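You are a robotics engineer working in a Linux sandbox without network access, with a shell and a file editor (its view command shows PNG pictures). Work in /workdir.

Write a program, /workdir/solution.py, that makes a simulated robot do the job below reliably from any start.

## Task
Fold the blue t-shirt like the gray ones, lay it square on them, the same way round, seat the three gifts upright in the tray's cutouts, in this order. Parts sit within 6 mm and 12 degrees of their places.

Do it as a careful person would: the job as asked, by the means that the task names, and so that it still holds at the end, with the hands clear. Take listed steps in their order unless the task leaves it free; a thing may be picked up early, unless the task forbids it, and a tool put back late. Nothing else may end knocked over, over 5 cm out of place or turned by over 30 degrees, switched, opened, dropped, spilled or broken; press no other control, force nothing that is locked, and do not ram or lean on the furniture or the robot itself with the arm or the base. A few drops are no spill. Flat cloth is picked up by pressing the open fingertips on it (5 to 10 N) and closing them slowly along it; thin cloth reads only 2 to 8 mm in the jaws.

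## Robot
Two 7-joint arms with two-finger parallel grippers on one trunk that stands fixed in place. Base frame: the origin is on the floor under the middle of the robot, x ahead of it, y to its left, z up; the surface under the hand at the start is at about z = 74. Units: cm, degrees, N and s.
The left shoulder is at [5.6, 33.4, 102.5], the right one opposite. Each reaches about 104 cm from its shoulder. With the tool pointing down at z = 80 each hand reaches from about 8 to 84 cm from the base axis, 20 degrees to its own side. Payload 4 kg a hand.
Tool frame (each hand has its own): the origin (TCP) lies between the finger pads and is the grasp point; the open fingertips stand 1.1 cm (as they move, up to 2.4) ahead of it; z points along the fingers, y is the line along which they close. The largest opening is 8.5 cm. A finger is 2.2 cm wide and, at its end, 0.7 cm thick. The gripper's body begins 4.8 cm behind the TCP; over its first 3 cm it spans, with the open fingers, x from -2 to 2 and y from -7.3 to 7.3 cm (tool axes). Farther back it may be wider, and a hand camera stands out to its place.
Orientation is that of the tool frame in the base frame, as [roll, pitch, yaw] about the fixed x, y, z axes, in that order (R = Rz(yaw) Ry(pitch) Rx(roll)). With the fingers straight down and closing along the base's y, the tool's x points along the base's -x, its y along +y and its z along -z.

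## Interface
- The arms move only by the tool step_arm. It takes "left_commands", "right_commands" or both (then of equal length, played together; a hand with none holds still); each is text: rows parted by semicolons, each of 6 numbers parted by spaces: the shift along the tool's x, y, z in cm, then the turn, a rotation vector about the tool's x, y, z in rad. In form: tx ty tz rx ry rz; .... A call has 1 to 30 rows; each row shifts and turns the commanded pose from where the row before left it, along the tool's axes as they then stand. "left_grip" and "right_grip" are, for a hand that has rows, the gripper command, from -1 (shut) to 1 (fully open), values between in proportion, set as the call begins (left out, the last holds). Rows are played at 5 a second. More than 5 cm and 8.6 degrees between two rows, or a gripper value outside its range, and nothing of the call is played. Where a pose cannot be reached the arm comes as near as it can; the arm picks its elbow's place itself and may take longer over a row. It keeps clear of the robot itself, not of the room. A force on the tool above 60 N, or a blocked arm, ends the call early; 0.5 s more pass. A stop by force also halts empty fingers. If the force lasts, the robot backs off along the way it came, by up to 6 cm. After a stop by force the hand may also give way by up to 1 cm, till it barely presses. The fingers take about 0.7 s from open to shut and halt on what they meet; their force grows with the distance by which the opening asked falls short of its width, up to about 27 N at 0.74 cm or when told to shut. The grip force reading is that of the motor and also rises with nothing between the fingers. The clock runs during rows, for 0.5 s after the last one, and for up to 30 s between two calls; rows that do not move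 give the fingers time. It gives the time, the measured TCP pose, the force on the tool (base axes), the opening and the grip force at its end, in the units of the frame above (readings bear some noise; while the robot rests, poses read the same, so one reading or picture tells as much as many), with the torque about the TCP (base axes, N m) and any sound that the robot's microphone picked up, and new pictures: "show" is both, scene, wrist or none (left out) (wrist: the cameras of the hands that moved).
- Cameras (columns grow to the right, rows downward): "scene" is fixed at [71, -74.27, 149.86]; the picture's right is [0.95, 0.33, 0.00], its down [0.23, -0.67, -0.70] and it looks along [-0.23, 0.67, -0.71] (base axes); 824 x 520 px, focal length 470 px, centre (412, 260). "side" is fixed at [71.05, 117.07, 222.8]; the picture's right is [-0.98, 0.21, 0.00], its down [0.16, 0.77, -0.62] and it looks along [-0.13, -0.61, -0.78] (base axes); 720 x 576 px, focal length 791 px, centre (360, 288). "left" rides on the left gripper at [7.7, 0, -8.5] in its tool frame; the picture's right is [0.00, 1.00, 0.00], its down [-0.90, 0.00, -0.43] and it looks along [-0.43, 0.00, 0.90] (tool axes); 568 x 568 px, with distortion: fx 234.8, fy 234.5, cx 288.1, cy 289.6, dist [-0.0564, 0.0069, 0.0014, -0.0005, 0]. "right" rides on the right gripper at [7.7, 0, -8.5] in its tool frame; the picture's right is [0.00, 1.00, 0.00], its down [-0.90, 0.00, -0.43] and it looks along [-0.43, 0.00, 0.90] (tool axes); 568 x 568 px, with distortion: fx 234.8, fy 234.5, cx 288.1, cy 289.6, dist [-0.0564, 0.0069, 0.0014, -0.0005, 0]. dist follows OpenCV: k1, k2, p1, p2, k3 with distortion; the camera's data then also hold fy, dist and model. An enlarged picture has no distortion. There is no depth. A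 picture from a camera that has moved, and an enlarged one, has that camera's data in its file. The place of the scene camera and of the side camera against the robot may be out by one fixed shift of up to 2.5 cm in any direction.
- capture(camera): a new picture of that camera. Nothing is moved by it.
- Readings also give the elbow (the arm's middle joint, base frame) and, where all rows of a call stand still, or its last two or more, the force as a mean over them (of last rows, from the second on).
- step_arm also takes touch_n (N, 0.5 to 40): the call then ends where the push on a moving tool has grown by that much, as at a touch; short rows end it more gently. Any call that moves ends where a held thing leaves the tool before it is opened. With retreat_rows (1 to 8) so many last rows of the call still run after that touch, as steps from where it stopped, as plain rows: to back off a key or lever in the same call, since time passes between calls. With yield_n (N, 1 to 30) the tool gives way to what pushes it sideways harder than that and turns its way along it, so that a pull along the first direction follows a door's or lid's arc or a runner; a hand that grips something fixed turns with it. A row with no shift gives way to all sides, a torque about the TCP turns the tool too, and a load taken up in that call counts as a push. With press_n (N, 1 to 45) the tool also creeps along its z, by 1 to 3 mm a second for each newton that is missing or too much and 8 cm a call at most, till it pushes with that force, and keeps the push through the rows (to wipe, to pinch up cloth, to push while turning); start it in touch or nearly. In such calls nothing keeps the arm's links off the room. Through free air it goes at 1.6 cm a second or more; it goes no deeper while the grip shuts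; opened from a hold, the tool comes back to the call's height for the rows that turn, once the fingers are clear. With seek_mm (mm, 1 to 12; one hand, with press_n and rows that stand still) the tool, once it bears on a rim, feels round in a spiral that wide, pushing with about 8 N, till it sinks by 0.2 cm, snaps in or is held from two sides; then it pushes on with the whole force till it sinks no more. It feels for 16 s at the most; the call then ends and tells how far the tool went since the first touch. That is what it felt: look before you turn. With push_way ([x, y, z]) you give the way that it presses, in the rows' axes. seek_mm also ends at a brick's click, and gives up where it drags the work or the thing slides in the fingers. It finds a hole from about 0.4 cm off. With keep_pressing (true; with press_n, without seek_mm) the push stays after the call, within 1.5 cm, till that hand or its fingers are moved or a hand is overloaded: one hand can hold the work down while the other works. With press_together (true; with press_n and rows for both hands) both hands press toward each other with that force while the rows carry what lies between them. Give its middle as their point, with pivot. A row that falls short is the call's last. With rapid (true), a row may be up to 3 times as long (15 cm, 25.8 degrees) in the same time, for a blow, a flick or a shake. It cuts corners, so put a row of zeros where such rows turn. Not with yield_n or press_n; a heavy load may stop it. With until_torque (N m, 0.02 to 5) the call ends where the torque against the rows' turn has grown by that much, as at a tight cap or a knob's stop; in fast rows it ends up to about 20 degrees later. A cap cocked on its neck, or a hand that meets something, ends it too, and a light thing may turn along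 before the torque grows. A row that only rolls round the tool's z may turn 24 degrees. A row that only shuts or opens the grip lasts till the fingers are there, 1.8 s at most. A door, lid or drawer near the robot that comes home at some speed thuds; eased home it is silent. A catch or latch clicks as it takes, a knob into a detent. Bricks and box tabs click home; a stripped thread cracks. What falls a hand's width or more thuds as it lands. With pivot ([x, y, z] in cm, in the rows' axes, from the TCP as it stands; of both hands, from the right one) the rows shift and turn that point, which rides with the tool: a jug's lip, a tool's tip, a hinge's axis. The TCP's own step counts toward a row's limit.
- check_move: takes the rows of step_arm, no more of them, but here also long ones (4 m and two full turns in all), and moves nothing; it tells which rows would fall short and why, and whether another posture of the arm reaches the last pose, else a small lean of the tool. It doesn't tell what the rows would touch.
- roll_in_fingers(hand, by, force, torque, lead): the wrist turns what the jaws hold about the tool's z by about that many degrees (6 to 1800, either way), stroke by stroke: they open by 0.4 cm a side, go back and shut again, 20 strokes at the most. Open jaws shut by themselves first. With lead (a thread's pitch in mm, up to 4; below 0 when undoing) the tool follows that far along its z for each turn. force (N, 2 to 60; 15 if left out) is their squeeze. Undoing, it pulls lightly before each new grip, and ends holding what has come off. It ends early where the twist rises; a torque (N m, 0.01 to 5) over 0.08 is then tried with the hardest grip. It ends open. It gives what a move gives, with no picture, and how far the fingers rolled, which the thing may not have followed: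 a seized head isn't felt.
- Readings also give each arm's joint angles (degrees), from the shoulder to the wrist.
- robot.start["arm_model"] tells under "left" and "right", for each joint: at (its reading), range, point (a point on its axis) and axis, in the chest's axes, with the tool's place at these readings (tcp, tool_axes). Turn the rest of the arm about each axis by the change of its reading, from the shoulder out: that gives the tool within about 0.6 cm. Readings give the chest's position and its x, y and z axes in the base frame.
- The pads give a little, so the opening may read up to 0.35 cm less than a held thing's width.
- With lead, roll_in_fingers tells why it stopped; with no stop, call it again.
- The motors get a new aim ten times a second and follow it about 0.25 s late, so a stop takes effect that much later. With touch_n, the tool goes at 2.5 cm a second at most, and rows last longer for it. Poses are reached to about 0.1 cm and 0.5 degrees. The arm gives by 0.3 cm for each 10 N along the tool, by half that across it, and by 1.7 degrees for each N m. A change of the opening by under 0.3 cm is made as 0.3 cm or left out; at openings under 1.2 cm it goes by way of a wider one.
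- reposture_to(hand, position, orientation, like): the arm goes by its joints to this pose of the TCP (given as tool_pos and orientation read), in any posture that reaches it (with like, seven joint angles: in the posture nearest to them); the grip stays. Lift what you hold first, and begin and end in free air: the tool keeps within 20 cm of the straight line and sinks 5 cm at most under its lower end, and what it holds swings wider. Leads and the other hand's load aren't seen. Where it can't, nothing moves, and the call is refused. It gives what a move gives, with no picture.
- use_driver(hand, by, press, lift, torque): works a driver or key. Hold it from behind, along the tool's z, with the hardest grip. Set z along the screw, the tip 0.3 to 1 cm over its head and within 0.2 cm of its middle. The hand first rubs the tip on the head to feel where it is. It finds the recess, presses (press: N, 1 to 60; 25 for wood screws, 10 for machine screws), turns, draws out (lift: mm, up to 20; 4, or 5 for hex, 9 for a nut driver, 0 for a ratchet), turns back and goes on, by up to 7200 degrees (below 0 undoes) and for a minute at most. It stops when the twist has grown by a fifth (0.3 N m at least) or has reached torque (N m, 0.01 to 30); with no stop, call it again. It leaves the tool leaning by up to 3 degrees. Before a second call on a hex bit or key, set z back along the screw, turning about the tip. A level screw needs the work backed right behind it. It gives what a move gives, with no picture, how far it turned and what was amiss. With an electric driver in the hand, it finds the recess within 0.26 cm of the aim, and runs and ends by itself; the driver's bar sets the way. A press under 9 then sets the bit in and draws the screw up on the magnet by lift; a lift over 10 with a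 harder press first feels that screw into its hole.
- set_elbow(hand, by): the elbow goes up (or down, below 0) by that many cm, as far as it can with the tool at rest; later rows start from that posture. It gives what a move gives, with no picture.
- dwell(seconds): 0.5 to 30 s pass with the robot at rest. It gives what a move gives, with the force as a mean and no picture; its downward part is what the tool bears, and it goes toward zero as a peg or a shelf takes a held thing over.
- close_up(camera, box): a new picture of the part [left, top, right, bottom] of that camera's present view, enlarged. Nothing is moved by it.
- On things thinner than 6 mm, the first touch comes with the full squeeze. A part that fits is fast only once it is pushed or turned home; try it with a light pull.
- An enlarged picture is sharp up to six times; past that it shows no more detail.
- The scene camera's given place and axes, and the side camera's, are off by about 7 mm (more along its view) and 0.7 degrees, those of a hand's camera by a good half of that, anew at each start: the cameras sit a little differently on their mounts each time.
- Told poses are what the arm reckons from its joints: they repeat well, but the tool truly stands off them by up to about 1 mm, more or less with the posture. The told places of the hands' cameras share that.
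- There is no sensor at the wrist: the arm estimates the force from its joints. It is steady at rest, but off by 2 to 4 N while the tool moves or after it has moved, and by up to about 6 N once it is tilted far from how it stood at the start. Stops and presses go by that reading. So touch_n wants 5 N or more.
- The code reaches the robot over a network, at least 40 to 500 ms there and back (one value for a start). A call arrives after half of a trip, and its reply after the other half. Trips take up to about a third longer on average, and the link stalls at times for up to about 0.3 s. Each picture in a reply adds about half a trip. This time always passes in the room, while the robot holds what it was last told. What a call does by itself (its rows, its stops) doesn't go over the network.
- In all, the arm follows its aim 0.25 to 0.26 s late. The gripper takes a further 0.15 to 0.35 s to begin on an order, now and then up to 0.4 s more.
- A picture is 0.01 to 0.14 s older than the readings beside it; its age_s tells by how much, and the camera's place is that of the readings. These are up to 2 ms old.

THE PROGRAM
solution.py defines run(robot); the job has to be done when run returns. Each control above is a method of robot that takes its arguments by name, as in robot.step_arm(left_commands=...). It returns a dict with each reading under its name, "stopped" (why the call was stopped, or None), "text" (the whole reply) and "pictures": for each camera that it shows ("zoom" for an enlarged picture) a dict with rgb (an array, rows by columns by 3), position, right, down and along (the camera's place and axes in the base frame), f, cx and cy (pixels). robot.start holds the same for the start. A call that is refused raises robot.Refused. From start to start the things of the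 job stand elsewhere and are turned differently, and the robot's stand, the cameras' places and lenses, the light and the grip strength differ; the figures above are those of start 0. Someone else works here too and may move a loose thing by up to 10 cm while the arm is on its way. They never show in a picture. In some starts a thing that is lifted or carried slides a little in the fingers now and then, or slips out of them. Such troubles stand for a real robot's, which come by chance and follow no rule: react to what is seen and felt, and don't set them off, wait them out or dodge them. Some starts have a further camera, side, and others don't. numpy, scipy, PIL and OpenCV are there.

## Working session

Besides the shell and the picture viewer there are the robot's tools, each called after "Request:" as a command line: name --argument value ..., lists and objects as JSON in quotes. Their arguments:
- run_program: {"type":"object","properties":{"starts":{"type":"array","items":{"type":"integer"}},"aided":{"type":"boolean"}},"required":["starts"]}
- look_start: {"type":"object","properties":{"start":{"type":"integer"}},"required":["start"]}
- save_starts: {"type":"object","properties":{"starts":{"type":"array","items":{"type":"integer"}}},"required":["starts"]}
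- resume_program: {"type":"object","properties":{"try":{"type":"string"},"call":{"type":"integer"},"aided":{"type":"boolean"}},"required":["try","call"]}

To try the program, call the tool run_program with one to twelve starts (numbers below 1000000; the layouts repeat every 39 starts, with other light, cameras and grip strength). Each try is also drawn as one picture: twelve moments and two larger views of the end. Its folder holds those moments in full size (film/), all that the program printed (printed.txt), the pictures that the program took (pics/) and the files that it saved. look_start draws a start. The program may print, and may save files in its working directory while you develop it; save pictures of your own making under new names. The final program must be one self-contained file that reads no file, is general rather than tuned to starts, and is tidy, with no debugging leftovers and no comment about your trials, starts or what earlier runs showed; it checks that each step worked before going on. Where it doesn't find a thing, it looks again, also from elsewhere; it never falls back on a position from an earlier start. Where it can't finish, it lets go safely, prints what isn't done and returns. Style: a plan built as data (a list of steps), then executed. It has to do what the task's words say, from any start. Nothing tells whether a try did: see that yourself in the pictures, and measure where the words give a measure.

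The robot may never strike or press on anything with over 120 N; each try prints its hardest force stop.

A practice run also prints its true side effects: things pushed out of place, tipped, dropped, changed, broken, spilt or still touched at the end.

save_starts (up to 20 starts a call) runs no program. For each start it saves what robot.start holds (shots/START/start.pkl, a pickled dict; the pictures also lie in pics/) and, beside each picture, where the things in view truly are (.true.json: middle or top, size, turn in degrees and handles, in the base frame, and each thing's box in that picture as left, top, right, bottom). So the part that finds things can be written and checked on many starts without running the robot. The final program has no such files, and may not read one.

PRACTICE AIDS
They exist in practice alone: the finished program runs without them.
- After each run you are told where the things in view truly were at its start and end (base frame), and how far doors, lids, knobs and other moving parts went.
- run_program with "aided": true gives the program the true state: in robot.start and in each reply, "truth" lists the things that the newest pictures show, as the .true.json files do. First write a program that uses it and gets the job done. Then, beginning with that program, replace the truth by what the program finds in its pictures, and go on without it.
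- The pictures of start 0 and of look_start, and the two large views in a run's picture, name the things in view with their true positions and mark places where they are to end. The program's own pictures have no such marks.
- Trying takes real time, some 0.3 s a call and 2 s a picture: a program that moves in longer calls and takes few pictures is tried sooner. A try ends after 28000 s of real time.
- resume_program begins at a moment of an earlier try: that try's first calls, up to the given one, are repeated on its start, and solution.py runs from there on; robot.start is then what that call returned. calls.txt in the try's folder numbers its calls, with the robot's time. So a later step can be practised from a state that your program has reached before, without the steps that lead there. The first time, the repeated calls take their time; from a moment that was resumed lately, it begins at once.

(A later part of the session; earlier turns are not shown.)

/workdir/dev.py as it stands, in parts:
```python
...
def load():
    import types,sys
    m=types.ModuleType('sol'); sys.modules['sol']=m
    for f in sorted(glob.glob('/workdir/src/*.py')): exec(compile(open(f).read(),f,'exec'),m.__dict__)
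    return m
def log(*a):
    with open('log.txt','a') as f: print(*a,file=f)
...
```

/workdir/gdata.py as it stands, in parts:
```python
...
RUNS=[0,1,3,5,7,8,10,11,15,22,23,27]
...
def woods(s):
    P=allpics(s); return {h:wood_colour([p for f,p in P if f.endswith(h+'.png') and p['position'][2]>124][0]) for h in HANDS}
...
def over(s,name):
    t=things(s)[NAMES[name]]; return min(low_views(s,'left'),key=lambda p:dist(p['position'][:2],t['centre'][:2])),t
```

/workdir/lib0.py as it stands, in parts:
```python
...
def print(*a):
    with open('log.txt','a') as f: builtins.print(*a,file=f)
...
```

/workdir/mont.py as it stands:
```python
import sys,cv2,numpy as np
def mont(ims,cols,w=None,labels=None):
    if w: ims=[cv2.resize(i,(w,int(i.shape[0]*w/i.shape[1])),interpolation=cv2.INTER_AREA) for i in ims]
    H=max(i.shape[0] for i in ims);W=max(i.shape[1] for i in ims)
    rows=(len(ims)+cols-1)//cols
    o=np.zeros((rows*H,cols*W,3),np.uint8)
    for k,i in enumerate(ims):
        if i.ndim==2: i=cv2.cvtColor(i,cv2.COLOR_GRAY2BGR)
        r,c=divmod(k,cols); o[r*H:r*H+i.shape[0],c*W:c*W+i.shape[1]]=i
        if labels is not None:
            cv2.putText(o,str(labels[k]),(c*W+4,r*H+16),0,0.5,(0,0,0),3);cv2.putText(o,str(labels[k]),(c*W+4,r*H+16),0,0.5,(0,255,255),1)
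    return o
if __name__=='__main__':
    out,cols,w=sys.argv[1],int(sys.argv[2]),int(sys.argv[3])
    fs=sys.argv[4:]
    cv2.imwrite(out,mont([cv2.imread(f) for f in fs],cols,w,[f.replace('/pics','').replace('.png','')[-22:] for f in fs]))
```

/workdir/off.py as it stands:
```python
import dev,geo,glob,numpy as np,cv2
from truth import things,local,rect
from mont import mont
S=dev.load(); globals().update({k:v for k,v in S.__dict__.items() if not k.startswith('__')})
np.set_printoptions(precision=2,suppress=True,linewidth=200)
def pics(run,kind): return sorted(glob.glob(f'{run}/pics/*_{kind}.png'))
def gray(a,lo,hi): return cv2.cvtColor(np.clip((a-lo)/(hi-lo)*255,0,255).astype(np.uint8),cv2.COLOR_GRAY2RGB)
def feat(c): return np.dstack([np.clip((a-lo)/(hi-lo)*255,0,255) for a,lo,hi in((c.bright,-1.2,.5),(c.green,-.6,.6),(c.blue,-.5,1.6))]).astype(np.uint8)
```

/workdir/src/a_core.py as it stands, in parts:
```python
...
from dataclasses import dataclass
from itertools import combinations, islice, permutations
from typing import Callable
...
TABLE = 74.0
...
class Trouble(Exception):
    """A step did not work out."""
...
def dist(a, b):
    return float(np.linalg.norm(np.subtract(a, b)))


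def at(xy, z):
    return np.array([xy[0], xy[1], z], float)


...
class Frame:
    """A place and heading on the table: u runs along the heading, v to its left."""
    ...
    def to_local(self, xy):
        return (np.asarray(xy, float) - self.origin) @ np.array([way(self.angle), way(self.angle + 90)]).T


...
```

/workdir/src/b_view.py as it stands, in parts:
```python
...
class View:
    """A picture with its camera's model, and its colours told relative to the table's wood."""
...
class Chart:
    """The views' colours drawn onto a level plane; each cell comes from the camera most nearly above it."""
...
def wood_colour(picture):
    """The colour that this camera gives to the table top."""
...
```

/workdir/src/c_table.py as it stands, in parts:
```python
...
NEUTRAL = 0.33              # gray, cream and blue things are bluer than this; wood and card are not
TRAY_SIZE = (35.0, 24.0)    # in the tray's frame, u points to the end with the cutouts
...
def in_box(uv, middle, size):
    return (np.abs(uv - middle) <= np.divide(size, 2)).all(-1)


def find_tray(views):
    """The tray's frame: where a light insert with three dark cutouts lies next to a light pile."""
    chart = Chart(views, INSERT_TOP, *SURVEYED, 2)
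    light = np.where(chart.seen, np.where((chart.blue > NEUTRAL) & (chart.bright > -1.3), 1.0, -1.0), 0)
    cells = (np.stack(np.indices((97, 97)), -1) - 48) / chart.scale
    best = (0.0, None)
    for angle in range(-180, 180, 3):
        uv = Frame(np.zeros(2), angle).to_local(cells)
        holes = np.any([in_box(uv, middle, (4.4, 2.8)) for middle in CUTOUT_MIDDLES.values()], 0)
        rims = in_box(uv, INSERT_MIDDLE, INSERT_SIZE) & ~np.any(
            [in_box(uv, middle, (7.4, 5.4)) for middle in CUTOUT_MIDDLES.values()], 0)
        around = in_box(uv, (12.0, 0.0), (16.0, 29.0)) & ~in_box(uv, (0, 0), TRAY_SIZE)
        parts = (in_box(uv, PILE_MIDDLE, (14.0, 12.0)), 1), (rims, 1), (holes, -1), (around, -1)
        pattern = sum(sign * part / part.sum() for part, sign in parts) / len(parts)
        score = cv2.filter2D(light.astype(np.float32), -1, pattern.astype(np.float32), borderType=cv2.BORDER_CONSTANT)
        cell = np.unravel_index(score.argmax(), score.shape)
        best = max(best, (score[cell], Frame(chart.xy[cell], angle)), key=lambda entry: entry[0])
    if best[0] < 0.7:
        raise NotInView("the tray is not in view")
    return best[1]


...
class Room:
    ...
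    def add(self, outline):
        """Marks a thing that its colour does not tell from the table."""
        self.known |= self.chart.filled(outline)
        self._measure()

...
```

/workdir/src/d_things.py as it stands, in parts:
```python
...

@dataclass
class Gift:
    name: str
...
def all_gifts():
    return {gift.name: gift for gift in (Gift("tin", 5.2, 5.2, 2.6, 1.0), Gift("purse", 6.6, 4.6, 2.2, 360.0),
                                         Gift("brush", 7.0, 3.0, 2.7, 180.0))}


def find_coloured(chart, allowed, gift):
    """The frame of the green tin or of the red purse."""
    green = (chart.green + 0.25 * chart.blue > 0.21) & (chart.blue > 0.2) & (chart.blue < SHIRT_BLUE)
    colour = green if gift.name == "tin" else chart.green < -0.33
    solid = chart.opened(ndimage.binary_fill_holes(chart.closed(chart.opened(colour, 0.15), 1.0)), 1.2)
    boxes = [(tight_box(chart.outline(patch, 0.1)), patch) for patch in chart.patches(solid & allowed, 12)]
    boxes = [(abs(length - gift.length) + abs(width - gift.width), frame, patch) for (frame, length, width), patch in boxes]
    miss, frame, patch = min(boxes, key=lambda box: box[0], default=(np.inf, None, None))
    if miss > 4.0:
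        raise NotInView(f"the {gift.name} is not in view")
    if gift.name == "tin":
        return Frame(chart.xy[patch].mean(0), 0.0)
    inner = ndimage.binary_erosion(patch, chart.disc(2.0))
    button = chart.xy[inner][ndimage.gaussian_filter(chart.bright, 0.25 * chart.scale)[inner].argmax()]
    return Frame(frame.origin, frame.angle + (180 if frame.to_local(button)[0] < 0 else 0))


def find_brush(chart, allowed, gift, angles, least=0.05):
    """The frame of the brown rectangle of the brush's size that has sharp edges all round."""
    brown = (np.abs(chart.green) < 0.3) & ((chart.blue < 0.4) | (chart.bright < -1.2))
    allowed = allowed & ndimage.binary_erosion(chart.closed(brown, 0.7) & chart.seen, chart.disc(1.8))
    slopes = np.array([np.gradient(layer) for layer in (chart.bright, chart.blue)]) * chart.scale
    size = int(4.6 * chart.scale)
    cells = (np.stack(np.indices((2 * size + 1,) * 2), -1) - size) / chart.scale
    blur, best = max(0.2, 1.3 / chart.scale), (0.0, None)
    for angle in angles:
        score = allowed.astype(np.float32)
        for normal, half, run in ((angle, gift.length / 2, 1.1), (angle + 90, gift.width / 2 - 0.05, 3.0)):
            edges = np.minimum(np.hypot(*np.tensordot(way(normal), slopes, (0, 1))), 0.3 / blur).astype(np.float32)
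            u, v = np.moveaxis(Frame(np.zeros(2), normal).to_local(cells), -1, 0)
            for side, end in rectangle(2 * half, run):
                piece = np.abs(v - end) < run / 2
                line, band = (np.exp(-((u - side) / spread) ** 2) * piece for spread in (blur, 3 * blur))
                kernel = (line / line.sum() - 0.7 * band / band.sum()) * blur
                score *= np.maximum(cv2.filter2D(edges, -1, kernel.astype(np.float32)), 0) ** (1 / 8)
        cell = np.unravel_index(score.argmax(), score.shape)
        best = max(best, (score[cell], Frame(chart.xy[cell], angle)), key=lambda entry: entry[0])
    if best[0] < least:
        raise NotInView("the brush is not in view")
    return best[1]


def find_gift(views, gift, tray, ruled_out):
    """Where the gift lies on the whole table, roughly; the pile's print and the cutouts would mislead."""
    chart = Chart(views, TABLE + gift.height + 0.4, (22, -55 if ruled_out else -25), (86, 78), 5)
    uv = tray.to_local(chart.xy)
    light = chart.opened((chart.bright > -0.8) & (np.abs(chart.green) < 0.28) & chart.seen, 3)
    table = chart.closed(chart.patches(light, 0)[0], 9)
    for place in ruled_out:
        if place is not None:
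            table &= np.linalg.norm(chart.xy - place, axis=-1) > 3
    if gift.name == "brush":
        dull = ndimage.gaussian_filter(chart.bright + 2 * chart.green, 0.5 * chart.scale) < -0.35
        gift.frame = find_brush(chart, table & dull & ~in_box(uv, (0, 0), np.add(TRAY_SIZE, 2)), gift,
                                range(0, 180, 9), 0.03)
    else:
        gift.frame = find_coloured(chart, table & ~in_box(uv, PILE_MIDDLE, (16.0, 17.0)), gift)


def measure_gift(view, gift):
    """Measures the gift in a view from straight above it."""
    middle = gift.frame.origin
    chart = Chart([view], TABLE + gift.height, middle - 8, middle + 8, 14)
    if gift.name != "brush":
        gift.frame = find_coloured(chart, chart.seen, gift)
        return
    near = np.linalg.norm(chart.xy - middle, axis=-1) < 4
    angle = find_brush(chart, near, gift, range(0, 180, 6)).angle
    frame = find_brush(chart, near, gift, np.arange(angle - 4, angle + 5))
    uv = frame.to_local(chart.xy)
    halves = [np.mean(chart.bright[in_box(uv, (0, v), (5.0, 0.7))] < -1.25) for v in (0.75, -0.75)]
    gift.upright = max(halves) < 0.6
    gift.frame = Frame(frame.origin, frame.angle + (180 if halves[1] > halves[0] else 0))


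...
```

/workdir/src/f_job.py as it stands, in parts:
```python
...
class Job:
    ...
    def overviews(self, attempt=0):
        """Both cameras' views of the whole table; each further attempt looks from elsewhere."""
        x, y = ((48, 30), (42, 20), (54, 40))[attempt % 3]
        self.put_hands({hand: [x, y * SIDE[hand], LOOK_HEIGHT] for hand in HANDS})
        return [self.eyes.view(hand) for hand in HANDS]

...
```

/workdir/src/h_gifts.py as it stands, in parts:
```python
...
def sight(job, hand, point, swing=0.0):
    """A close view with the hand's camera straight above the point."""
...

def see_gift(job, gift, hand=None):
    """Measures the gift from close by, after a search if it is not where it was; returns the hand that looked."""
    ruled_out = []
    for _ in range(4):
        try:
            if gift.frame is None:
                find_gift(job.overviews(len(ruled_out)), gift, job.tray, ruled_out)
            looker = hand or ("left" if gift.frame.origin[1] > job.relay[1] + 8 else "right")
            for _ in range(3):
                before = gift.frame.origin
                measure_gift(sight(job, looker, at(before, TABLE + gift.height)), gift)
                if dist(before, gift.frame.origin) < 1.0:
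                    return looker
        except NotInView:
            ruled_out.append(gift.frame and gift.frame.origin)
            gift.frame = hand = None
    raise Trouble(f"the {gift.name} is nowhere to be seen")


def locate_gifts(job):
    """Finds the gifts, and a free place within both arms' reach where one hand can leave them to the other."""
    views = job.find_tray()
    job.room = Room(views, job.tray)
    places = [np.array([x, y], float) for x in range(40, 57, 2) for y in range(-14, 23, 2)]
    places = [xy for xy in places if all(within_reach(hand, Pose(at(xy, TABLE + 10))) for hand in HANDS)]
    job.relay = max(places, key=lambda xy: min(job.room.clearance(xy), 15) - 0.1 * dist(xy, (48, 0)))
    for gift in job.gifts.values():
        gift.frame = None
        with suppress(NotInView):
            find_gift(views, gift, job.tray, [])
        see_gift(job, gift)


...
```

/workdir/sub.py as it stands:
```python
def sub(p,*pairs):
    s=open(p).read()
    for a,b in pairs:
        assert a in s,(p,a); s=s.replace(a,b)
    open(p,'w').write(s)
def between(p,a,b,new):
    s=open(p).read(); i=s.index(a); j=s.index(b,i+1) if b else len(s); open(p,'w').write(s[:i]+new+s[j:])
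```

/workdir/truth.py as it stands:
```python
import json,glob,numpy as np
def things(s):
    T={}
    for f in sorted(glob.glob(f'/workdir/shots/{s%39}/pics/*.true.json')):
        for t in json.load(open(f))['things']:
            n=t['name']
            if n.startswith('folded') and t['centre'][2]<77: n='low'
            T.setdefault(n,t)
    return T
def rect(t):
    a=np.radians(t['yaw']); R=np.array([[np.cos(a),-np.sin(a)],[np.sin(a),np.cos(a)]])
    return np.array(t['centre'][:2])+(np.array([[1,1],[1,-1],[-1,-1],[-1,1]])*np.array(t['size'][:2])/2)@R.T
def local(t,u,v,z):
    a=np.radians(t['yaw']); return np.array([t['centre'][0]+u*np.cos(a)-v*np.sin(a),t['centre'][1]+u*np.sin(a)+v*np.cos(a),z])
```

```bash
cd /workdir; cat gl.py looks.py brief.py; ls runs/014_start1024/ | head -80; grep -n "GIFT\|==\|relay" runs/014_start1024/log.txt | head -80
```

```text
import sys,glob,cv2
from mont import mont
def gsheet(runs,out,n=12,cols=12,w=150,pat='gift*.png',skip=0):
    ims=[];lab=[]
    for r in runs:
        for f in sorted(glob.glob(f'{r}/{pat}'))[skip:skip+n]: ims.append(cv2.imread(f)); lab.append(r.split('start')[1][-2:]+' '+f.split('gift')[-1][:-4])
    cv2.imwrite(out,mont(ims,cols,w,lab))
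import sys,glob,cv2
from mont import mont
def sheet(runs,out,cols=8,w=240,first=0):
    ims=[];lab=[]
    for r in runs:
        fs=sorted(glob.glob(f'{r}/look*.png'))[first:]
        for f in fs: ims.append(cv2.imread(f)); lab.append(r.split('start')[1]+' '+f.split('look')[1][:-4][:14])
    cv2.imwrite(out,mont(ims,cols,w,lab))
if __name__=='__main__': sheet([f'runs/{sys.argv[2]}_start{s}' for s in sys.argv[3:]],f'v/{sys.argv[1]}.png')
import sys,re
def brief(path,a=0,b=999):
    txt=open(path).read()
    for m in re.finditer(r'^#(\d+) (\w+) (.*?)(?=^#\d+ |\Z)',txt,re.S|re.M):
        n=int(m[1])
        if not a<=n<=b: continue
        body=m[3]; head=body.split('\n')[0]
        o=f'#{n} '+(m[2][:5] if m[2]!='step_arm' else '')+' '+re.sub(r' T=.*?( |$)',' ',head)[:40 if 'pic' in head else 16]
        for h in re.finditer(r'^    ([lr]) \[(.*?)\] \[(.*?)\] F\[(.*?)\] w(\S+) J',body,re.M):
            p=[round(float(x),1) for x in h[2].split(',')]; f=[round(float(x)) for x in h[4].split(',')]
            o+=f' {h[1]}{p}F{f}w{h[5]}'.replace(', ',',')
        for l in body.split('\n')[1:]:
            if l.startswith('    !'): o+=' '+l.strip()[:150]
            elif l and not l.startswith('  '): o+='\n   '+l[:110]
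        print(o)
if __name__=='__main__': brief(sys.argv[1]+'/log.txt',*map(int,sys.argv[2:]))
calls.txt
film
film.png
gift01_tin.png
gift02_purse.png
gift03_brush.png
gift04_tin.png
gift05_tin.png
gift06_tin.png
gift07_tin.png
gift08_tin.png
gift09_tin.png
gift10_cut.png
gift11_tin.png
gift12_cut.png
gift13_purse.png
gift14_purse.png
gift15_cut.png
gift16_purse.png
gift17_cut.png
gift18_purse.png
gift19_purse.png
gift20_cut.png
gift21_purse.png
gift22_cut.png
gift23_purse.png
gift24_purse.png
gift25_cut.png
gift26_purse.png
gift27_cut.png
gift28_brush.png
gift29_brushX.png
log.txt
look30_peek.png
pics
printed.txt
solution.py
1:== look over the table
12:== find the gifts
23:GIFT tin [41.24 47.45] 0.0 True
27:GIFT purse [59.28 34.95] 45.0 True
31:GIFT brush [65.49 48.39] 87 False
32:relay [48.  4.]
33:== calibrate the left camera
37:GIFT tin [40.55 47.77] 0.0 True
41:GIFT tin [41.54 48.16] 0.0 True
43:== bring the tin
47:GIFT tin [41.03 47.97] 0.0 True
72:GIFT tin [47.58  3.73] 0.0 True
73:== calibrate the right camera
77:GIFT tin [47.99  4.59] 0.0 True
81:GIFT tin [48.45  3.34] 0.0 True
83:== seat the tin
91:GIFT tin [48.23  3.96] 0.0 True
117:== bring the purse
123:GIFT purse [59.34 35.37] 45.0 True
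148:GIFT purse [48.12  3.98] 45.0 True
149:== seat the purse
157:GIFT purse [48.14  3.96] 45.0 True
191:== bring the purse
197:GIFT purse [ 58.74 -23.09] 11.2 True
220:GIFT purse [47.89  3.97] 40.9 True
221:== seat the purse
229:GIFT purse [47.9   3.95] 41.0 True
263:== bring the purse
269:GIFT purse [ 58.77 -23.06] 11.3 True
292:GIFT purse [47.96  3.97] 40.9 True
293:== seat the purse
301:GIFT purse [47.96  3.95] 40.7 True
330:== bring the brush
336:GIFT brush [65.41 48.96] 88 False
361:GIFT brush not seen at [48.  4.]
387:== bring the brush
408:== bring the brush
429:== bring the brush
450:== bring the brush
471:== bring the brush
```

```bash
cd /workdir; python3 -c "
import cv2,numpy as np
ims=[cv2.resize(cv2.imread('runs/014_start1024/'+f),(400,400)) for f in ('gift28_brush.png','gift29_brushX.png')]
cv2.imwrite('v/a.png',np.hstack(ims))"; sed -n 330,390p runs/014_start1024/log.txt | cut -c1-170
```

```text
== bring the brush
#150 step_arm 3s sim 3.4 T=286.8
    r [40.13, -47.86, 107.47] [179.8, -0.2, 0.0] F[-0.8, -0.7, -0.8] w5.95/0.0 J[-18, 8, 6, 92, -1, 79, 25]
#151 step_arm 3s sim 2.8 T=289.6
    l [58.07, 46.52, 91.43] [-179.6, -0.3, 14.8] F[0.6, -0.1, -0.4] w3.53/0.0 J[-7, 37, 14, 79, -9, 64, 6]
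#152 close_up 1s {'camera': 'left', 'box': [200, 65, 380, 261]} pic 184_zoom.png
GIFT brush [65.41 48.96] 88 False
#153 step_arm 5s sim 5.6 T=295.2
    l [65.45, 49.06, 81.09] [179.8, -0.1, 88.1] F[-0.2, 1.9, -0.8] w5.6/0.1 J[-2, 56, 28, 66, -26, 64, -57]
#154 step_arm 1s sim 0.8 T=296.0
    l [65.4, 48.91, 80.81] [179.8, -0.1, 88.1] F[-0.2, 1.6, -1.0] w5.6/0.0 J[-2, 56, 28, 66, -26, 64, -57]
#155 step_arm 2s sim 1.8 T=297.8
    l [65.44, 48.94, 77.77] [179.8, -0.1, 88.1] F[0.7, 0.7, 0.6] w5.6/0.0 J[-2, 58, 27, 67, -27, 60, -56]
#156 step_arm 2s sim 2.0 T=299.8
    l [65.45, 48.94, 77.81] [179.8, -0.1, 88.1] F[0.7, 0.8, 1.0] w2.69/44.8 J[-2, 58, 27, 67, -27, 60, -56]
#157 step_arm 5s sim 4.4 T=304.2
    l [48.07, 3.89, 82.67] [-179.9, -0.3, 45.6] F[-0.8, 2.1, -0.7] w2.69/44.8 J[47, 42, 20, 91, -17, 51, -66]
#158 step_arm 1s sim 1.0 T=305.2
    l [48.09, 3.94, 79.03] [-179.9, -0.1, 45.7] F[0.0, 1.2, -0.8] w2.69/44.9 J[46, 45, 19, 92, -18, 46, -65]
#159 step_arm 2s sim 2.2 T=307.4
    l [48.12, 3.97, 77.82] [-179.9, -0.1, 45.7] F[-0.4, 2.3, 0.2] w2.69/45.3 J[46, 46, 18, 93, -19, 44, -65]
    ! stopped in row 8 (left hand): the force on the tool changed by as much as was asked; the commanded pose now lies on the row's line, as far along as the tool got
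#160 step_arm 2s sim 1.8 T=309.2
    l [48.12, 3.96, 77.83] [-179.9, -0.1, 45.7] F[-0.2, 2.1, -0.5] w4.38/0.0 J[46, 46, 18, 93, -19, 44, -65]
#161 step_arm 2s sim 2.2 T=311.4
    l [48.08, 3.96, 88.92] [-179.9, -0.1, 45.7] F[0.2, 1.8, -0.3] w4.38/0.0 J[47, 37, 21, 87, -14, 59, -68]
#162 step_arm 4s sim 3.7 T=315.1
    l [40.29, 47.96, 107.9] [179.8, 0.1, -0.4] F[-0.2, 0.8, 1.0] w4.38/0.0 J[0, 9, 28, 92, -4, 81, 29]
#163 step_arm 3s sim 4.0 T=319.1
    r [42.39, -1.14, 90.59] [179.7, 0.0, 41.4] F[-1.1, -1.5, 1.9] w5.95/0.2 J[30, 33, -17, 91, 11, 58, -9]
#164 close_up 1s {'camera': 'right', 'box': [191, 57, 378, 264]} pic 198_zoom.png
GIFT brush not seen at [48.  4.]
#165 step_arm 4s sim 4.9 T=324.0
    l [42.15, 20.16, 115.94] [179.8, 0.1, -0.3] F[1.5, 1.1, -1.4] w4.38/0.0 J[30, 10, 14, 75, -2, 95, -16]
    r [42.14, -19.82, 115.46] [179.9, -0.1, -0.1] F[-1.0, -0.2, 0.6] w5.95/0.0 J[15, 10, -6, 76, 1, 94, -21]
#166 capture 1s {'camera': 'left'} pic 200_left.png
#167 capture 1s {'camera': 'right'} pic 201_right.png
#168 step_arm 4s sim 5.6 T=329.6
    l [40.25, 48.04, 107.89] [179.8, 0.1, -0.4] F[0.5, 3.6, 0.3] w4.38/0.0 J[1, 9, 29, 92, -5, 81, 30]
#169 step_arm 5s sim 4.7 T=334.3
    r [24.26, -40.77, 92.12] [178.5, -12.1, -31.8] F[-1.9, -1.2, 2.0] w5.95/0.1 J[-39, -14, -18, 145, -1, 36, -9]
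    ! right hand out of reach, approached as far as the arm can: row 12 (row 12: joint 4 at its end (1 is at the shoulder); short by 2.1 cm and 6.0 degrees)
#170 reposture_to REFUSED it found no way there; nothing moved
#171 step_arm 1s sim 1.1 T=335.4
    r [24.16, -40.94, 92.07] [178.9, -12.4, -31.9] F[-2.9, -1.0, 1.7] w5.95/0.0 J[-55, -15, -27, 145, -8, 36, 2]
    ! right hand out of reach, approached as far as the arm can: row 1 (row 1: joint 4 at its end (1 is at the shoulder); short by 2.0 cm and 6.0 degrees)
#172 step_arm 1s sim 0.9 T=336.3
    r [24.17, -40.93, 92.08] [178.9, -12.4, -31.9] F[-2.8, -0.8, 1.7] w5.95/0.0 J[-55, -15, -27, 145, -8, 36, 2]
    ! right hand out of reach, approached as far as the arm can: row 1 (row 1: joint 4 at its end (1 is at the shoulder); short by 2.0 cm and 6.0 degrees)
bring the brush: a move ended early: fell short
>> put_shirt_down
#173 step_arm 1s sim 1.8 T=338.1
    l [40.25, 48.01, 107.87] [179.8, 0.1, -0.4] F[0.5, 3.6, -0.5] w3.46/0.0 J[1, 9, 29, 92, -5, 81, 30]
    r [24.17, -40.93, 92.08] [178.9, -12.4, -31.9] F[-2.8, -0.9, 1.7] w3.46/0.1 J[-55, -15, -27, 145, -8, 36, 2]
#174 step_arm 1s sim 1.2 T=339.3
    l [40.29, 47.97, 113.91] [179.9, 0.0, -0.4] F[1.1, 2.5, 0.2] w3.46/0.1 J[0, 8, 29, 81, -4, 92, 29]
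    r [24.21, -40.84, 99.99] [178.9, -12.6, -31.9] F[-1.5, -0.9, 1.3] w3.46/0.0 J[-52, -24, -20, 133, -8, 58, 5]
== bring the brush
#175 step_arm 1s sim 1.0 T=340.3
    l [40.24, 48.01, 107.92] [179.8, 0.2, -0.3] F[-1.5, 1.4, -0.8] w3.46/0.0 J[0, 9, 29, 91, -4, 81, 30]
#176 step_arm 1s sim 1.0 T=341.3
```

View /workdir/v/a.png

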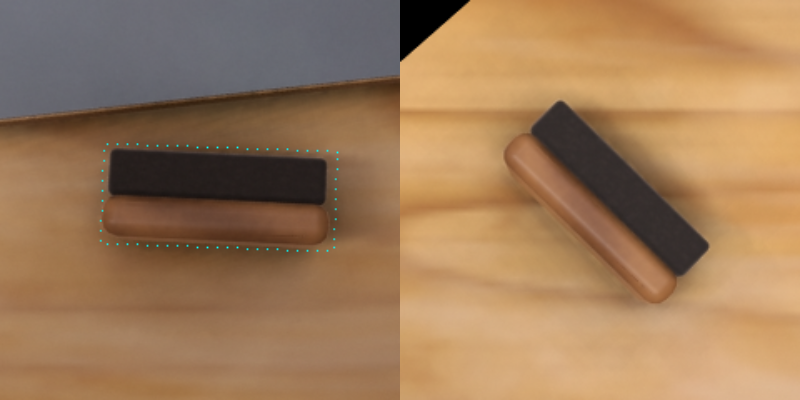

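```bash
cd /workdir; cat geo.py gdata.py t4.py t5.py; ls runs/014_start1024/pics | head -20
```

```text
import numpy as np, cv2, json
def load(path):
    p=json.load(open(path.replace('.png','.json')))
    p={k:(np.array(v,float) if isinstance(v,list) else v) for k,v in p.items()}
    p['rgb']=cv2.imread(path)[:,:,::-1].copy()
    return p
def project(p,X):
    d=np.asarray(X,float)-p['position']
    z=d@p['along']; zz=np.where(z>1e-3,z,np.nan)
    x=d@p['right']/zz; y=d@p['down']/zz
    if p.get('dist') is not None:
        k1,k2,p1,p2,k3=p['dist']; r2=x*x+y*y
        k=1+r2*(k1+r2*(k2+r2*k3))
        x,y=x*k+2*p1*x*y+p2*(r2+2*x*x), y*k+p1*(r2+2*y*y)+2*p2*x*y
    return np.stack([p['cx']+p['f']*x,p['cy']+p.get('fy',p['f'])*y],-1)
def rays(p,uv):
    uv=np.asarray(uv,float)
    x0=(uv[...,0]-p['cx'])/p['f']; y0=(uv[...,1]-p['cy'])/p.get('fy',p['f'])
    x,y=x0,y0
    if p.get('dist') is not None:
        k1,k2,p1,p2,k3=p['dist']
        for _ in range(12):
            r2=x*x+y*y; k=1+r2*(k1+r2*(k2+r2*k3))
            x,y=(x0-2*p1*x*y-p2*(r2+2*x*x))/k,(y0-p1*(r2+2*y*y)-2*p2*x*y)/k
    return x[...,None]*p['right']+y[...,None]*p['down']+p['along']
def onplane(p,uv,z):
    r=rays(p,uv); t=(z-p['position'][2])/r[...,2]
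    return p['position']+r*t[...,None]
def ortho(p,z,x0,x1,y0,y1,ppc):
    """rows = x, cols = y (as the hand camera sees it)"""
    xs=x0+(np.arange(int((x1-x0)*ppc))+.5)/ppc; ys=y0+(np.arange(int((y1-y0)*ppc))+.5)/ppc
    X=np.stack(np.broadcast_arrays(xs[:,None],ys[None,:],np.float64(z)),-1)
    uv=np.nan_to_num(project(p,X),nan=-1e4).astype(np.float32)
    return cv2.remap(p['rgb'],uv[...,0],uv[...,1],cv2.INTER_LINEAR)
def grid(im,x0,y0,ppc,step=10):
    im=im.copy()
    for x in range(int(np.ceil(x0/step))*step,int(x0+im.shape[0]/ppc)+1,step):
        r=int((x-x0)*ppc); im[r:r+1,::3]=0; cv2.putText(im,str(x),(0,r),0,0.4,(255,0,0),1)
    for y in range(int(np.ceil(y0/step))*step,int(y0+im.shape[1]/ppc)+1,step):
        c=int((y-y0)*ppc); im[::3,c:c+1]=0; cv2.putText(im,str(y),(c,10),0,0.4,(255,0,0),1)
    return im
def save(n,im): cv2.imwrite(n,im[:,:,::-1] if im.ndim==3 else im)
from off import *
RUNS=[0,1,3,5,7,8,10,11,15,22,23,27]
NAMES={'tin':'soap tin','purse':'coin purse','brush':'suede brush'}
def allpics(s): return [(f,geo.load(f)) for f in sorted(glob.glob(f'runs/008_start{s}/pics/*.png')) if not f.endswith(('scene.png','side.png'))]
def woods(s):
    P=allpics(s); return {h:wood_colour([p for f,p in P if f.endswith(h+'.png') and p['position'][2]>124][0]) for h in HANDS}
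def low_views(s,hand): return [p for f,p in allpics(s) if f.endswith(hand+'.png') and p['position'][2]<102]
def over(s,name):
    t=things(s)[NAMES[name]]; return min(low_views(s,'left'),key=lambda p:dist(p['position'][:2],t['centre'][:2])),t
from gdata import *
import time,re
import inspect
# expose brush score
src=open('src/d_things.py').read().replace('    if best[0] < BRUSH_EDGES:','    SC.append(best[0])\n    if best[0] < BRUSH_EDGES:')
S.SC=[]; exec(src,S.__dict__)
for r in sorted(glob.glob('runs/0[01][0-9]_start*')):
    if int(r[5:8]) not in (8,11,13): continue
    s=int(r.split('start')[1]); T=things(s)
    P=[(f,geo.load(f)) for f in sorted(glob.glob(r+'/pics/00[3-7]_*.png')) if f.endswith(('left.png','right.png'))]
    try: V=[[View(p,wood_colour(p)) for f,p in P if f.endswith(h+'.png') and p['position'][2]>122][0] for h in HANDS]
    except IndexError: continue
    tray=find_tray(V); o=r[5:]
    for n,g in S.all_gifts().items():
        t=T[NAMES[n]]; t0=time.time()
        try: S.find_gift(V,g,tray); o+=f" | {n} {dist(g.frame.origin,t['centre'][:2]):.1f}"+(f" a{wrap(g.frame.angle-t['yaw']-90,g.period):.0f}" if n!='tin' else '')
        except Trouble as e: o+=f' | {e}'
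    o+=f' sc {S.SC[-1]:.3f} {time.time()-t0:.1f}s'
    fb=S.find_brush
    S.find_brush=lambda ch,al,g,an: fb(ch,al&(np.linalg.norm(ch.xy-t['centre'][:2],axis=-1)>5),g,an)
    S.find_gift(V,g,tray); S.find_brush=fb
    print(o,f'other {S.SC[-1]:.3f}',g.frame.origin.round() if g.frame else '')
from gdata import *
src=open('src/d_things.py').read().replace('    if best[0] < BRUSH_EDGES:','    SC.append(best[0])\n    if best[0] < BRUSH_EDGES:')
S.SC=[]; exec(src,S.__dict__); ims=[]
for s in RUNS:
    W=woods(s); o=str(s)
    for n,g in S.all_gifts().items():
        p,t=over(s,n); c=np.array(t['centre'][:2]); g.frame=Frame(c+[1,-1],0); v=View(p,W['left'])
        S.measure_gift(v,g); o+=f" | {n} {(g.frame.origin-c).round(1)} a{wrap(g.frame.angle-t['yaw']-90,g.period):.0f}"
        im=geo.ortho(p,74+g.height,c[0]-6,c[0]+6,c[1]-6,c[1]+6,12).copy()
        for q in g.outline(): cv2.circle(im,tuple(((q-c+6)*12)[::-1].astype(int)),0,(0,255,255),1)
        cv2.circle(im,tuple(((g.frame.to_base([2.5,0] if n!='brush' else [0,-1])-c+6)*12)[::-1].astype(int)),3,(0,255,255),1); ims.append(im[:,:,::-1])
    o+=f' up {g.upright} {S.SC[-1]:.3f}'
    g.frame=Frame(c+[8*(1 if c[0]<55 else -1),0],0)
    try: S.measure_gift(v,g); o+=f' none {S.SC[-1]:.3f}'
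    except Exception as e: o+=' none -'
    T=things(s)['gift tray']; v=View(low_views(s,'right')[0],W['right'])
    for n,(a,b) in CUTOUT_MIDDLES.items():
        c=local(T,-b,a,0)[:2]; f,l,w=S.measure_cutout(v,Frame(c+[.5,.5],T['yaw']+90)); o+=f" {l:.1f}x{w:.1f} a{wrap(f.angle-T['yaw']-90):.1f}"
    print(o)
order=[i for k in range(3) for i in range(k,len(ims),3)]
cv2.imwrite('v/a.png',mont([ims[i] for i in order],12,144))
000_left.json
000_left.png
000_right.json
000_right.png
000_scene.json
000_scene.png
000_side.json
000_side.png
006_left.json
006_left.png
007_right.json
007_right.png
010_left.json
010_left.png
011_right.json
011_right.png
015_zoom.json
015_zoom.png
017_zoom.json
017_zoom.png
```

```bash
cd /workdir; cat off.py; cat > nears.py <<'E'
"""near views of gifts from the logs of runs"""
import re,glob,geo,numpy as np
from off import *
def nears(pat,what):
    for r in sorted(glob.glob(pat)):
        L=open(r+'/log.txt').read().split('\n'); W={}
        for i,l in enumerate(L):
            m=re.match(r"#\d+ (capture|close_up) .*'camera': '(left|right)'.* pic (\S+)",l)
            if not m: continue
            if m[2] not in W: W[m[2]]=wood_colour(geo.load(f'{r}/pics/{m[3]}'))
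            if i+1<len(L) and L[i+1].startswith(what):
                xy=np.array(re.search(r'\[(.*?)\]',L[i+1])[1].split(),float) if '[' in L[i+1] else None
                yield r,m[2],View(geo.load(f'{r}/pics/{m[3]}'),W[m[2]]),xy,L[i+1]
E
cat > t6.py <<'E'
from nears import *
from gdata import *
items=[(r[-4:]+h[0],v,xy) for r,h,v,xy,l in nears('runs/014*','GIFT brush')]
for s in RUNS:
    p,t=over(s,'brush'); items.append((str(s),View(p,woods(s)['left']),np.array(t['centre'][:2])))
ims=[];lab=[]
for n,v,xy in items:
    g=S.all_gifts()['brush']; ch=Chart([v],TABLE+g.height,xy-8,xy+8,14)
    near=np.linalg.norm(ch.xy-xy,axis=-1)<1
    class C: pass
    import copy
    # unconstrained fit
    src=open('src/d_things.py').read().replace("brown = (np.abs(chart.green) < 0.3) & ((chart.blue < 0.4) | (chart.bright < -1.2))","brown = chart.seen").replace("    if best[0] < least","    SC.append(best[0])\n    if best[0] < least")
    S.SC=[]; exec(src,S.__dict__)
    f=S.find_brush(ch,near,g,range(0,180,3),0); uv=f.to_local(ch.xy)
    o=f'{n} sc {S.SC[-1]:.3f}'
    for vv in (0.75,-0.75,3.5):
        b=in_box(uv,(0,vv),(5,.7)); o+=' | '+' '.join(f'{np.median(l[b]):5.2f}' for l in (ch.bright,ch.blue,ch.green))
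    print(o)
E
python3 t6.py
```

```text
import dev,geo,glob,numpy as np,cv2
from truth import things,local,rect
from mont import mont
S=dev.load(); globals().update({k:v for k,v in S.__dict__.items() if not k.startswith('__')})
np.set_printoptions(precision=2,suppress=True,linewidth=200)
def pics(run,kind): return sorted(glob.glob(f'{run}/pics/*_{kind}.png'))
def gray(a,lo,hi): return cv2.cvtColor(np.clip((a-lo)/(hi-lo)*255,0,255).astype(np.uint8),cv2.COLOR_GRAY2RGB)
def feat(c): return np.dstack([np.clip((a-lo)/(hi-lo)*255,0,255) for a,lo,hi in((c.bright,-1.2,.5),(c.green,-.6,.6),(c.blue,-.5,1.6))]).astype(np.uint8)
1015l sc 0.069 | -1.51  0.52 -0.16 | -0.74 -0.08 -0.10 | -0.42  0.14 -0.05
1022l sc 0.130 | -0.72  0.01 -0.13 | -0.75 -0.02 -0.12 | -0.63  0.77 -0.11
1022l sc 0.131 | -0.72  0.01 -0.13 | -0.75 -0.02 -0.12 | -0.61  0.77 -0.11
1022r sc 0.132 | -0.42 -0.00 -0.08 | -0.43  0.01 -0.09 | -0.12  0.07  0.00
1022r sc 0.134 | -0.35  0.01 -0.09 | -0.36  0.02 -0.09 | -0.06  0.07  0.00
1022r sc 0.139 | -0.71 -0.03 -0.11 | -0.74 -0.03 -0.11 | -0.14  0.50 -0.09
1022r sc 0.128 | -0.44 -0.03 -0.08 | -0.43 -0.01 -0.09 | -0.13  0.06  0.00
1022r sc 0.130 | -0.48 -0.02 -0.08 | -0.48 -0.01 -0.09 | -0.17  0.06  0.00
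1024l sc 0.062 | -1.66  0.49 -0.16 | -0.80  0.02 -0.13 | -0.48  0.83 -0.12
1024l sc 0.058 | -1.69  0.49 -0.16 | -0.82  0.03 -0.13 | -0.49  0.84 -0.12
1024r sc 0.045 | -1.08  0.53 -0.13 | -0.29  0.05 -0.11 |  0.19  0.04  0.01
1029l sc 0.121 | -0.60  0.01 -0.13 | -0.61  0.01 -0.13 | -0.42  0.80 -0.12
1037l sc 0.140 | -0.66  0.02 -0.13 | -0.62  0.04 -0.13 | -0.59  0.82 -0.12
1037l sc 0.138 | -0.70  0.01 -0.13 | -0.67  0.03 -0.13 | -0.61  0.82 -0.12
1037r sc 0.085 | -0.05  0.12 -0.09 | -0.03  0.13 -0.09 |  0.31  0.10  0.01
1037r sc 0.082 | -0.23  0.11 -0.09 | -0.21  0.13 -0.09 |  0.13  0.10  0.01
1037r sc 0.131 | -0.47  0.13 -0.11 | -0.54  0.06 -0.11 |  0.02  0.52 -0.08
1037r sc 0.086 | -0.20  0.10 -0.09 | -0.18  0.13 -0.09 |  0.16  0.09  0.01
1037r sc 0.083 | -0.18  0.11 -0.09 | -0.16  0.13 -0.09 |  0.18  0.09  0.01
1037r sc 0.129 | -0.37  0.13 -0.11 | -0.45  0.07 -0.11 |  0.11  0.52 -0.08
1037r sc 0.084 | -0.12  0.11 -0.09 | -0.11  0.12 -0.09 |  0.24  0.10  0.01
1037r sc 0.085 | -0.14  0.11 -0.09 | -0.13  0.12 -0.09 |  0.21  0.10  0.01
1037r sc 0.129 | -0.35  0.13 -0.11 | -0.42  0.06 -0.11 |  0.15  0.52 -0.08
1037r sc 0.085 | -0.16  0.11 -0.09 | -0.15  0.12 -0.09 |  0.21  0.10  0.01
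1037r sc 0.086 | -0.18  0.11 -0.09 | -0.16  0.12 -0.09 |  0.19  0.10  0.01
1037r sc 0.133 | -0.37  0.13 -0.11 | -0.44  0.07 -0.11 |  0.11  0.52 -0.08
1037r sc 0.088 | -0.15  0.11 -0.09 | -0.13  0.12 -0.09 |  0.22  0.10  0.01
1037r sc 0.084 | -0.19  0.11 -0.09 | -0.17  0.12 -0.09 |  0.18  0.10  0.01
1037r sc 0.131 | -0.39  0.13 -0.11 | -0.46  0.07 -0.11 |  0.08  0.52 -0.08
1037r sc 0.084 | -0.10  0.11 -0.09 | -0.09  0.13 -0.09 |  0.25  0.09  0.01
1037r sc 0.085 | -0.11  0.11 -0.09 | -0.10  0.13 -0.09 |  0.24  0.09  0.01
1038l sc 0.147 | -0.43  0.03 -0.13 | -0.38  0.07 -0.13 | -0.33  0.83 -0.13
0 sc 0.149 | -0.39 -0.01 -0.14 | -0.38 -0.03 -0.14 | -0.50  0.71 -0.15
1 sc 0.091 | -1.33  0.42 -0.17 | -0.57 -0.08 -0.14 | -0.33  0.37 -0.14
3 sc 0.114 | -0.36  0.03 -0.10 | -0.37  0.06 -0.11 | -0.05 -0.09  0.01
5 sc 0.105 | -0.42  0.06 -0.11 | -0.42  0.03 -0.10 | -0.27  0.09 -0.03
7 sc 0.114 | -0.62  0.03 -0.12 | -0.65 -0.03 -0.12 | -0.38  0.82 -0.11
8 sc 0.094 | -0.65  0.01 -0.12 | -0.70 -0.02 -0.12 | -0.52  0.83 -0.12
10 sc 0.078 | -1.38  0.52 -0.14 | -0.59  0.09 -0.14 | -0.31  0.86 -0.12
11 sc 0.112 | -0.41  0.09 -0.13 | -0.42  0.07 -0.13 | -0.28  0.08 -0.04
15 sc 0.109 | -0.39  0.11 -0.14 | -0.41  0.08 -0.13 |  0.00  0.00  0.00
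22 sc 0.078 | -0.51 -0.16 -0.11 | -1.31  0.24 -0.15 | -0.07 -0.13  0.01
23 sc 0.123 | -0.54  0.09 -0.13 | -0.46  0.13 -0.14 | -0.56  0.78 -0.12
27 sc 0.066 | -0.70 -0.19 -0.11 | -0.75 -0.23 -0.10 | -0.49  0.77 -0.14
```

```bash
cd /workdir; cat > e1.py <<'E'
from sub import *
sub('src/d_things.py',
('''def find_coloured(chart, allowed, gift):
    """The frame of the green tin or of the red purse."""
    green = (chart.green + 0.25 * chart.blue > 0.21) & (chart.blue > 0.2) & (chart.blue < SHIRT_BLUE)
    colour = green if gift.name == "tin" else chart.green < -0.33
''','''def find_coloured(chart, allowed, gift):
    """The frame of the green tin or of the red purse."""
    colour = tin_green(chart) if gift.name == "tin" else purse_red(chart)
'''),
('''def find_brush(chart, allowed, gift, angles, least=0.05):
    """The frame of the brown rectangle of the brush's size that has sharp edges all round."""
    brown = (np.abs(chart.green) < 0.3) & ((chart.blue < 0.4) | (chart.bright < -1.2))
''','''def find_brush(chart, allowed, size, angles, least=0.05):
    """The frame of the brown or black rectangle of that size that has sharp edges all round."""
    brown = (np.abs(chart.green) < 0.3) & ((chart.blue < 0.4) | (chart.bright + 0.7 * chart.blue < -0.4))
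'''),
('''    size = int(4.6 * chart.scale)
    cells = (np.stack(np.indices((2 * size + 1,) * 2), -1) - size) / chart.scale
''','''    reach = int(4.6 * chart.scale)
    cells = (np.stack(np.indices((2 * reach + 1,) * 2), -1) - reach) / chart.scale
'''),
("((angle, gift.length / 2, 1.1), (angle + 90, gift.width / 2 - 0.05, 3.0))","((angle, size[0] / 2, 1.1), (angle + 90, size[1] / 2, 3.0))"),
('''        gift.frame = find_brush(chart, table & dull & ~in_box(uv, (0, 0), np.add(TRAY_SIZE, 2)), gift,
                                range(0, 180, 9), 0.03)''','''        gift.frame = find_brush(chart, table & dull & ~in_box(uv, (0, 0), np.add(TRAY_SIZE, 2)), BRUSH_EITHER_WAY,
                                range(0, 180, 9), 0.03)'''),
('''    angle = find_brush(chart, near, gift, range(0, 180, 6)).angle
    frame = find_brush(chart, near, gift, np.arange(angle - 4, angle + 5))
    uv = frame.to_local(chart.xy)
    halves = [np.mean(chart.bright[in_box(uv, (0, v), (5.0, 0.7))] < -1.25) for v in (0.75, -0.75)]
    gift.upright = max(halves) < 0.6
    gift.frame = Frame(frame.origin, frame.angle + (180 if halves[1] > halves[0] else 0))
''','''    frame = find_brush(chart, near, BRUSH_EITHER_WAY, range(0, 180, 6))
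    uv = frame.to_local(chart.xy)
    left, right = (np.median(chart.bright[in_box(uv, (0, v), (5.0, 0.7))]) for v in (0.75, -0.75))
    gift.upright = abs(left - right) < 0.4
    frame = find_brush(chart, near, BRUSH_UPRIGHT if gift.upright else BRUSH_LYING, frame.angle + np.arange(-4, 5))
    gift.frame = Frame(frame.origin, frame.angle + (180 if right < left else 0))
'''),
('''@dataclass
class Gift:''','''BRUSH_UPRIGHT, BRUSH_LYING, BRUSH_EITHER_WAY = (7.0, 2.9), (6.75, 2.65), (6.9, 2.8)     # as seen from above


@dataclass
class Gift:'''),
)
sub('src/c_table.py',
('''def find_tray(views):''','''def tin_green(chart):
    return (chart.green + 0.25 * chart.blue > 0.21) & (chart.blue > 0.2) & (chart.blue < SHIRT_BLUE)


def purse_red(chart):
    return chart.green < -0.33


def find_tray(views):'''),
('''    light = np.where(chart.seen, np.where((chart.blue > NEUTRAL) & (chart.bright > -1.3), 1.0, -1.0), 0)
''','''    light = (chart.blue > NEUTRAL) & (chart.bright > -1.3) & ~tin_green(chart) & ~purse_red(chart)
    light = np.where(light, 1.0, -1.0) * chart.seen
'''))
E
python3 e1.py; cat > t6.py <<'E'
from nears import *
from gdata import *
items=[(r[-4:]+h[0],v,xy) for r,h,v,xy,l in nears('runs/014*','GIFT brush')]
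items=items[:14]+items[-3:]
for s in RUNS:
    p,t=over(s,'brush'); items.append((str(s),View(p,woods(s)['left']),np.array(t['centre'][:2])))
src=open('src/d_things.py').read().replace("    if best[0] < least","    SC.append(round(float(best[0]),3))\n    if best[0] < least"); exec(src,S.__dict__)
ims=[];lab=[]
for n,v,xy in items:
    g=S.all_gifts()['brush']; g.frame=Frame(xy+[.5,.5],0); S.SC=[]
    try: S.measure_gift(v,g); print(n,S.SC,g.frame.origin-xy,g.frame.angle,g.upright)
    except Trouble as e: print(n,e,S.SC)
print('none')
for r,h,v,xy,l in list(nears('runs/014*','GIFT tin'))[::4]+list(nears('runs/014*','GIFT purse'))[::4]:
    g=S.all_gifts()['brush']; g.frame=Frame(xy+[.5,.5],0); S.SC=[]
    try: S.measure_gift(v,g); print(r[-4:],h,l[:20],S.SC,g.frame.origin-xy,g.frame.angle,g.upright)
    except Trouble as e: print(S.SC,end='')
E
python3 t6.py
```

```text
1015l [0.083, 0.106] [ 0.07 -0.14] 167 False
1022l [0.131, 0.13] [0. 0.] 345 True
1022l [0.131, 0.131] [-0.71 -0.07] 345 True
1022r [0.135, 0.132] [0.14 0.07] 228 True
1022r [0.134, 0.134] [0.14 0.07] 229 True
1022r [0.128, 0.14] [0.14 0.  ] 254 True
1022r [0.127, 0.129] [0.21 0.07] 47 True
1022r [0.128, 0.131] [0.14 0.07] 227 True
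1024l [0.076, 0.104] [-0.07  0.  ] 87 False
1024l [0.075, 0.105] [ 0.07 -0.57] 87 False
1024r [0.059, 0.089] [-0.57  0.  ] 45 False
1029l [0.128, 0.122] [0. 0.] 263 True
1037l [0.132, 0.14] [0. 0.] 7 True
1037l [0.13, 0.138] [0.21 0.5 ] 6 True
1037r [0.107, 0.085] [0.07 0.  ] 47 True
1037r [0.106, 0.085] [0. 0.] 46 True
1038l [0.141, 0.147] [0. 0.] 13 True
0 [0.134, 0.149] [-0.07 -0.07] 15 True
1 [0.096, 0.103] [ 0.   -0.57] 166 False
3 [0.105, 0.114] [-0.57  0.07] 293 True
5 [0.102, 0.105] [ 0.21 -0.36] 186 True
7 [0.11, 0.114] [0.29 0.5 ] 308 True
8 [0.086, 0.094] [ 0.43 -0.36] 346 True
10 [0.092, 0.112] [-0.21 -0.57] 86 False
11 [0.11, 0.112] [-0.36 -0.14] 184 True
15 [0.112, 0.11] [-0.29  0.14] 262 True
22 [0.081, 0.095] [-0.07 -0.14] 262 False
23 [0.129, 0.123] [0.   0.21] 6 True
27 [0.075, 0.066] [-0.5   0.64] 295 True
none
[0.0][0.028][0.03][0.032][0.044][0.044][0.039][0.03][0.037][0.034][0.0][0.035][0.036][0.035][0.0][0.033][0.035][0.033][0.039][0.037][0.038][0.041][0.0][0.04][0.035][0.0][0.033][0.03][0.04][0.041][0.032][0.03][0.033][0.031][0.029]
```

```bash
cd /workdir; cat > e1.py <<'E'
from sub import *
sub('src/d_things.py',
("BRUSH_UPRIGHT, BRUSH_LYING, BRUSH_EITHER_WAY = (7.0, 2.9), (6.75, 2.65), (6.9, 2.8)     # as seen from above","BRUSH_SIZES = (7.0, 2.9), (6.75, 2.65)      # seen from above: upright, and lying on its side"),
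('''def find_brush(chart, allowed, size, angles, least=0.05):
    """The frame of the brown or black rectangle of that size that has sharp edges all round."""''','''def find_brush(chart, allowed, angles, least=0.055):
    """The frame of the brown or black rectangle of the brush's size that has sharp edges all round."""'''),
("    for angle in angles:\n","    for angle, size in product(angles, BRUSH_SIZES):\n"),
('''np.add(TRAY_SIZE, 2)), BRUSH_EITHER_WAY,
                                range(0, 180, 9), 0.03)''','''np.add(TRAY_SIZE, 2)), range(0, 180, 9), 0.03)'''),
('''    frame = find_brush(chart, near, BRUSH_EITHER_WAY, range(0, 180, 6))
''','''    frame = find_brush(chart, near, find_brush(chart, near, range(0, 180, 6)).angle + np.arange(-4, 5))
'''),
('''    frame = find_brush(chart, near, BRUSH_UPRIGHT if gift.upright else BRUSH_LYING, frame.angle + np.arange(-4, 5))
''',''))
sub('src/a_core.py',("islice, permutations","islice, permutations, product"))
between('src/h_gifts.py','def see_gift(','def locate_gifts','''def see_gift(job, gift, hand=None):
    """Measures the gift from close by, after a search if it is not where it was; returns the hand that looked."""
    ruled_out = []
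    for attempt in range(5):
        searched = gift.frame is None
        try:
            if searched:
                find_gift(job.overviews(attempt), gift, job.tray, ruled_out, everywhere=attempt > 0)
            looker = hand or ("left" if gift.frame.origin[1] > job.relay[1] + 8 else "right")
            for _ in range(3):
                before = gift.frame.origin
                measure_gift(sight(job, looker, at(before, TABLE + gift.height)), gift)
                if dist(before, gift.frame.origin) < 1.0:
                    return looker
        except Trouble:
            if searched and gift.frame:
                ruled_out.append(gift.frame.origin)
            gift.frame = hand = None
    raise Trouble(f"the {gift.name} is nowhere to be seen")


''')
E
python3 e1.py; python3 t6.py; grep -n "ruled_out" src/*.py
```

```text
1015l [0.106, 0.106] [ 0.07 -0.14] 167 False
1022l [0.127, 0.133] [-0.07 -0.07] 344 True
1022l [0.126, 0.131] [-0.71 -0.07] 345 True
1022r [0.132, 0.132] [0.14 0.07] 228 True
1022r [0.134, 0.134] [0.14 0.07] 229 True
1022r [0.139, 0.14] [0.14 0.  ] 254 True
1022r [0.128, 0.129] [0.21 0.07] 47 True
1022r [0.13, 0.131] [0.14 0.07] 227 True
1024l [0.099, 0.104] [-0.07  0.  ] 87 False
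1024l [0.099, 0.105] [ 0.07 -0.57] 87 False
1024r [0.084, 0.089] [-0.57  0.  ] 45 False
1029l [0.126, 0.131] [-0.07  0.  ] 262 True
1037l [0.14, 0.14] [0. 0.] 7 True
1037l [0.138, 0.138] [0.21 0.5 ] 6 True
1037r [0.131, 0.131] [0.07 0.  ] 47 True
1037r [0.131, 0.131] [0. 0.] 47 True
1038l [0.147, 0.147] [0. 0.] 13 True
0 [0.143, 0.149] [-0.07 -0.07] 15 True
1 [0.101, 0.103] [ 0.   -0.57] 166 False
3 [0.114, 0.114] [-0.57  0.07] 293 True
5 [0.105, 0.105] [ 0.21 -0.36] 186 True
7 [0.113, 0.114] [0.29 0.5 ] 308 True
8 [0.093, 0.094] [ 0.43 -0.36] 346 True
10 [0.108, 0.112] [-0.21 -0.57] 86 False
11 [0.11, 0.112] [-0.36 -0.14] 184 True
15 [0.111, 0.116] [-0.36  0.14] 261 True
22 [0.094, 0.095] [-0.07 -0.14] 262 False
23 [0.134, 0.134] [0.   0.07] 6 True
27 [0.08, 0.08] [-0.43  0.64] 294 True
none
[0.0][0.03][0.031][0.032][0.047][0.046][0.04][0.03][0.037][0.035][0.0][0.035][0.037][0.035][0.0][0.034][0.035][0.034][0.04][0.038][0.041][0.043][0.0][0.04][0.036][0.0][0.034][0.034][0.039][0.04][0.035][0.031][0.033][0.035][0.033]src/d_things.py:68:def find_gift(views, gift, tray, ruled_out):
src/d_things.py:70:    chart = Chart(views, TABLE + gift.height + 0.4, (22, -55 if ruled_out else -25), (86, 78), 5)
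src/d_things.py:74:    for place in ruled_out:
src/h_gifts.py:21:    ruled_out = []
src/h_gifts.py:26:                find_gift(job.overviews(attempt), gift, job.tray, ruled_out, everywhere=attempt > 0)
src/h_gifts.py:35:                ruled_out.append(gift.frame.origin)
```

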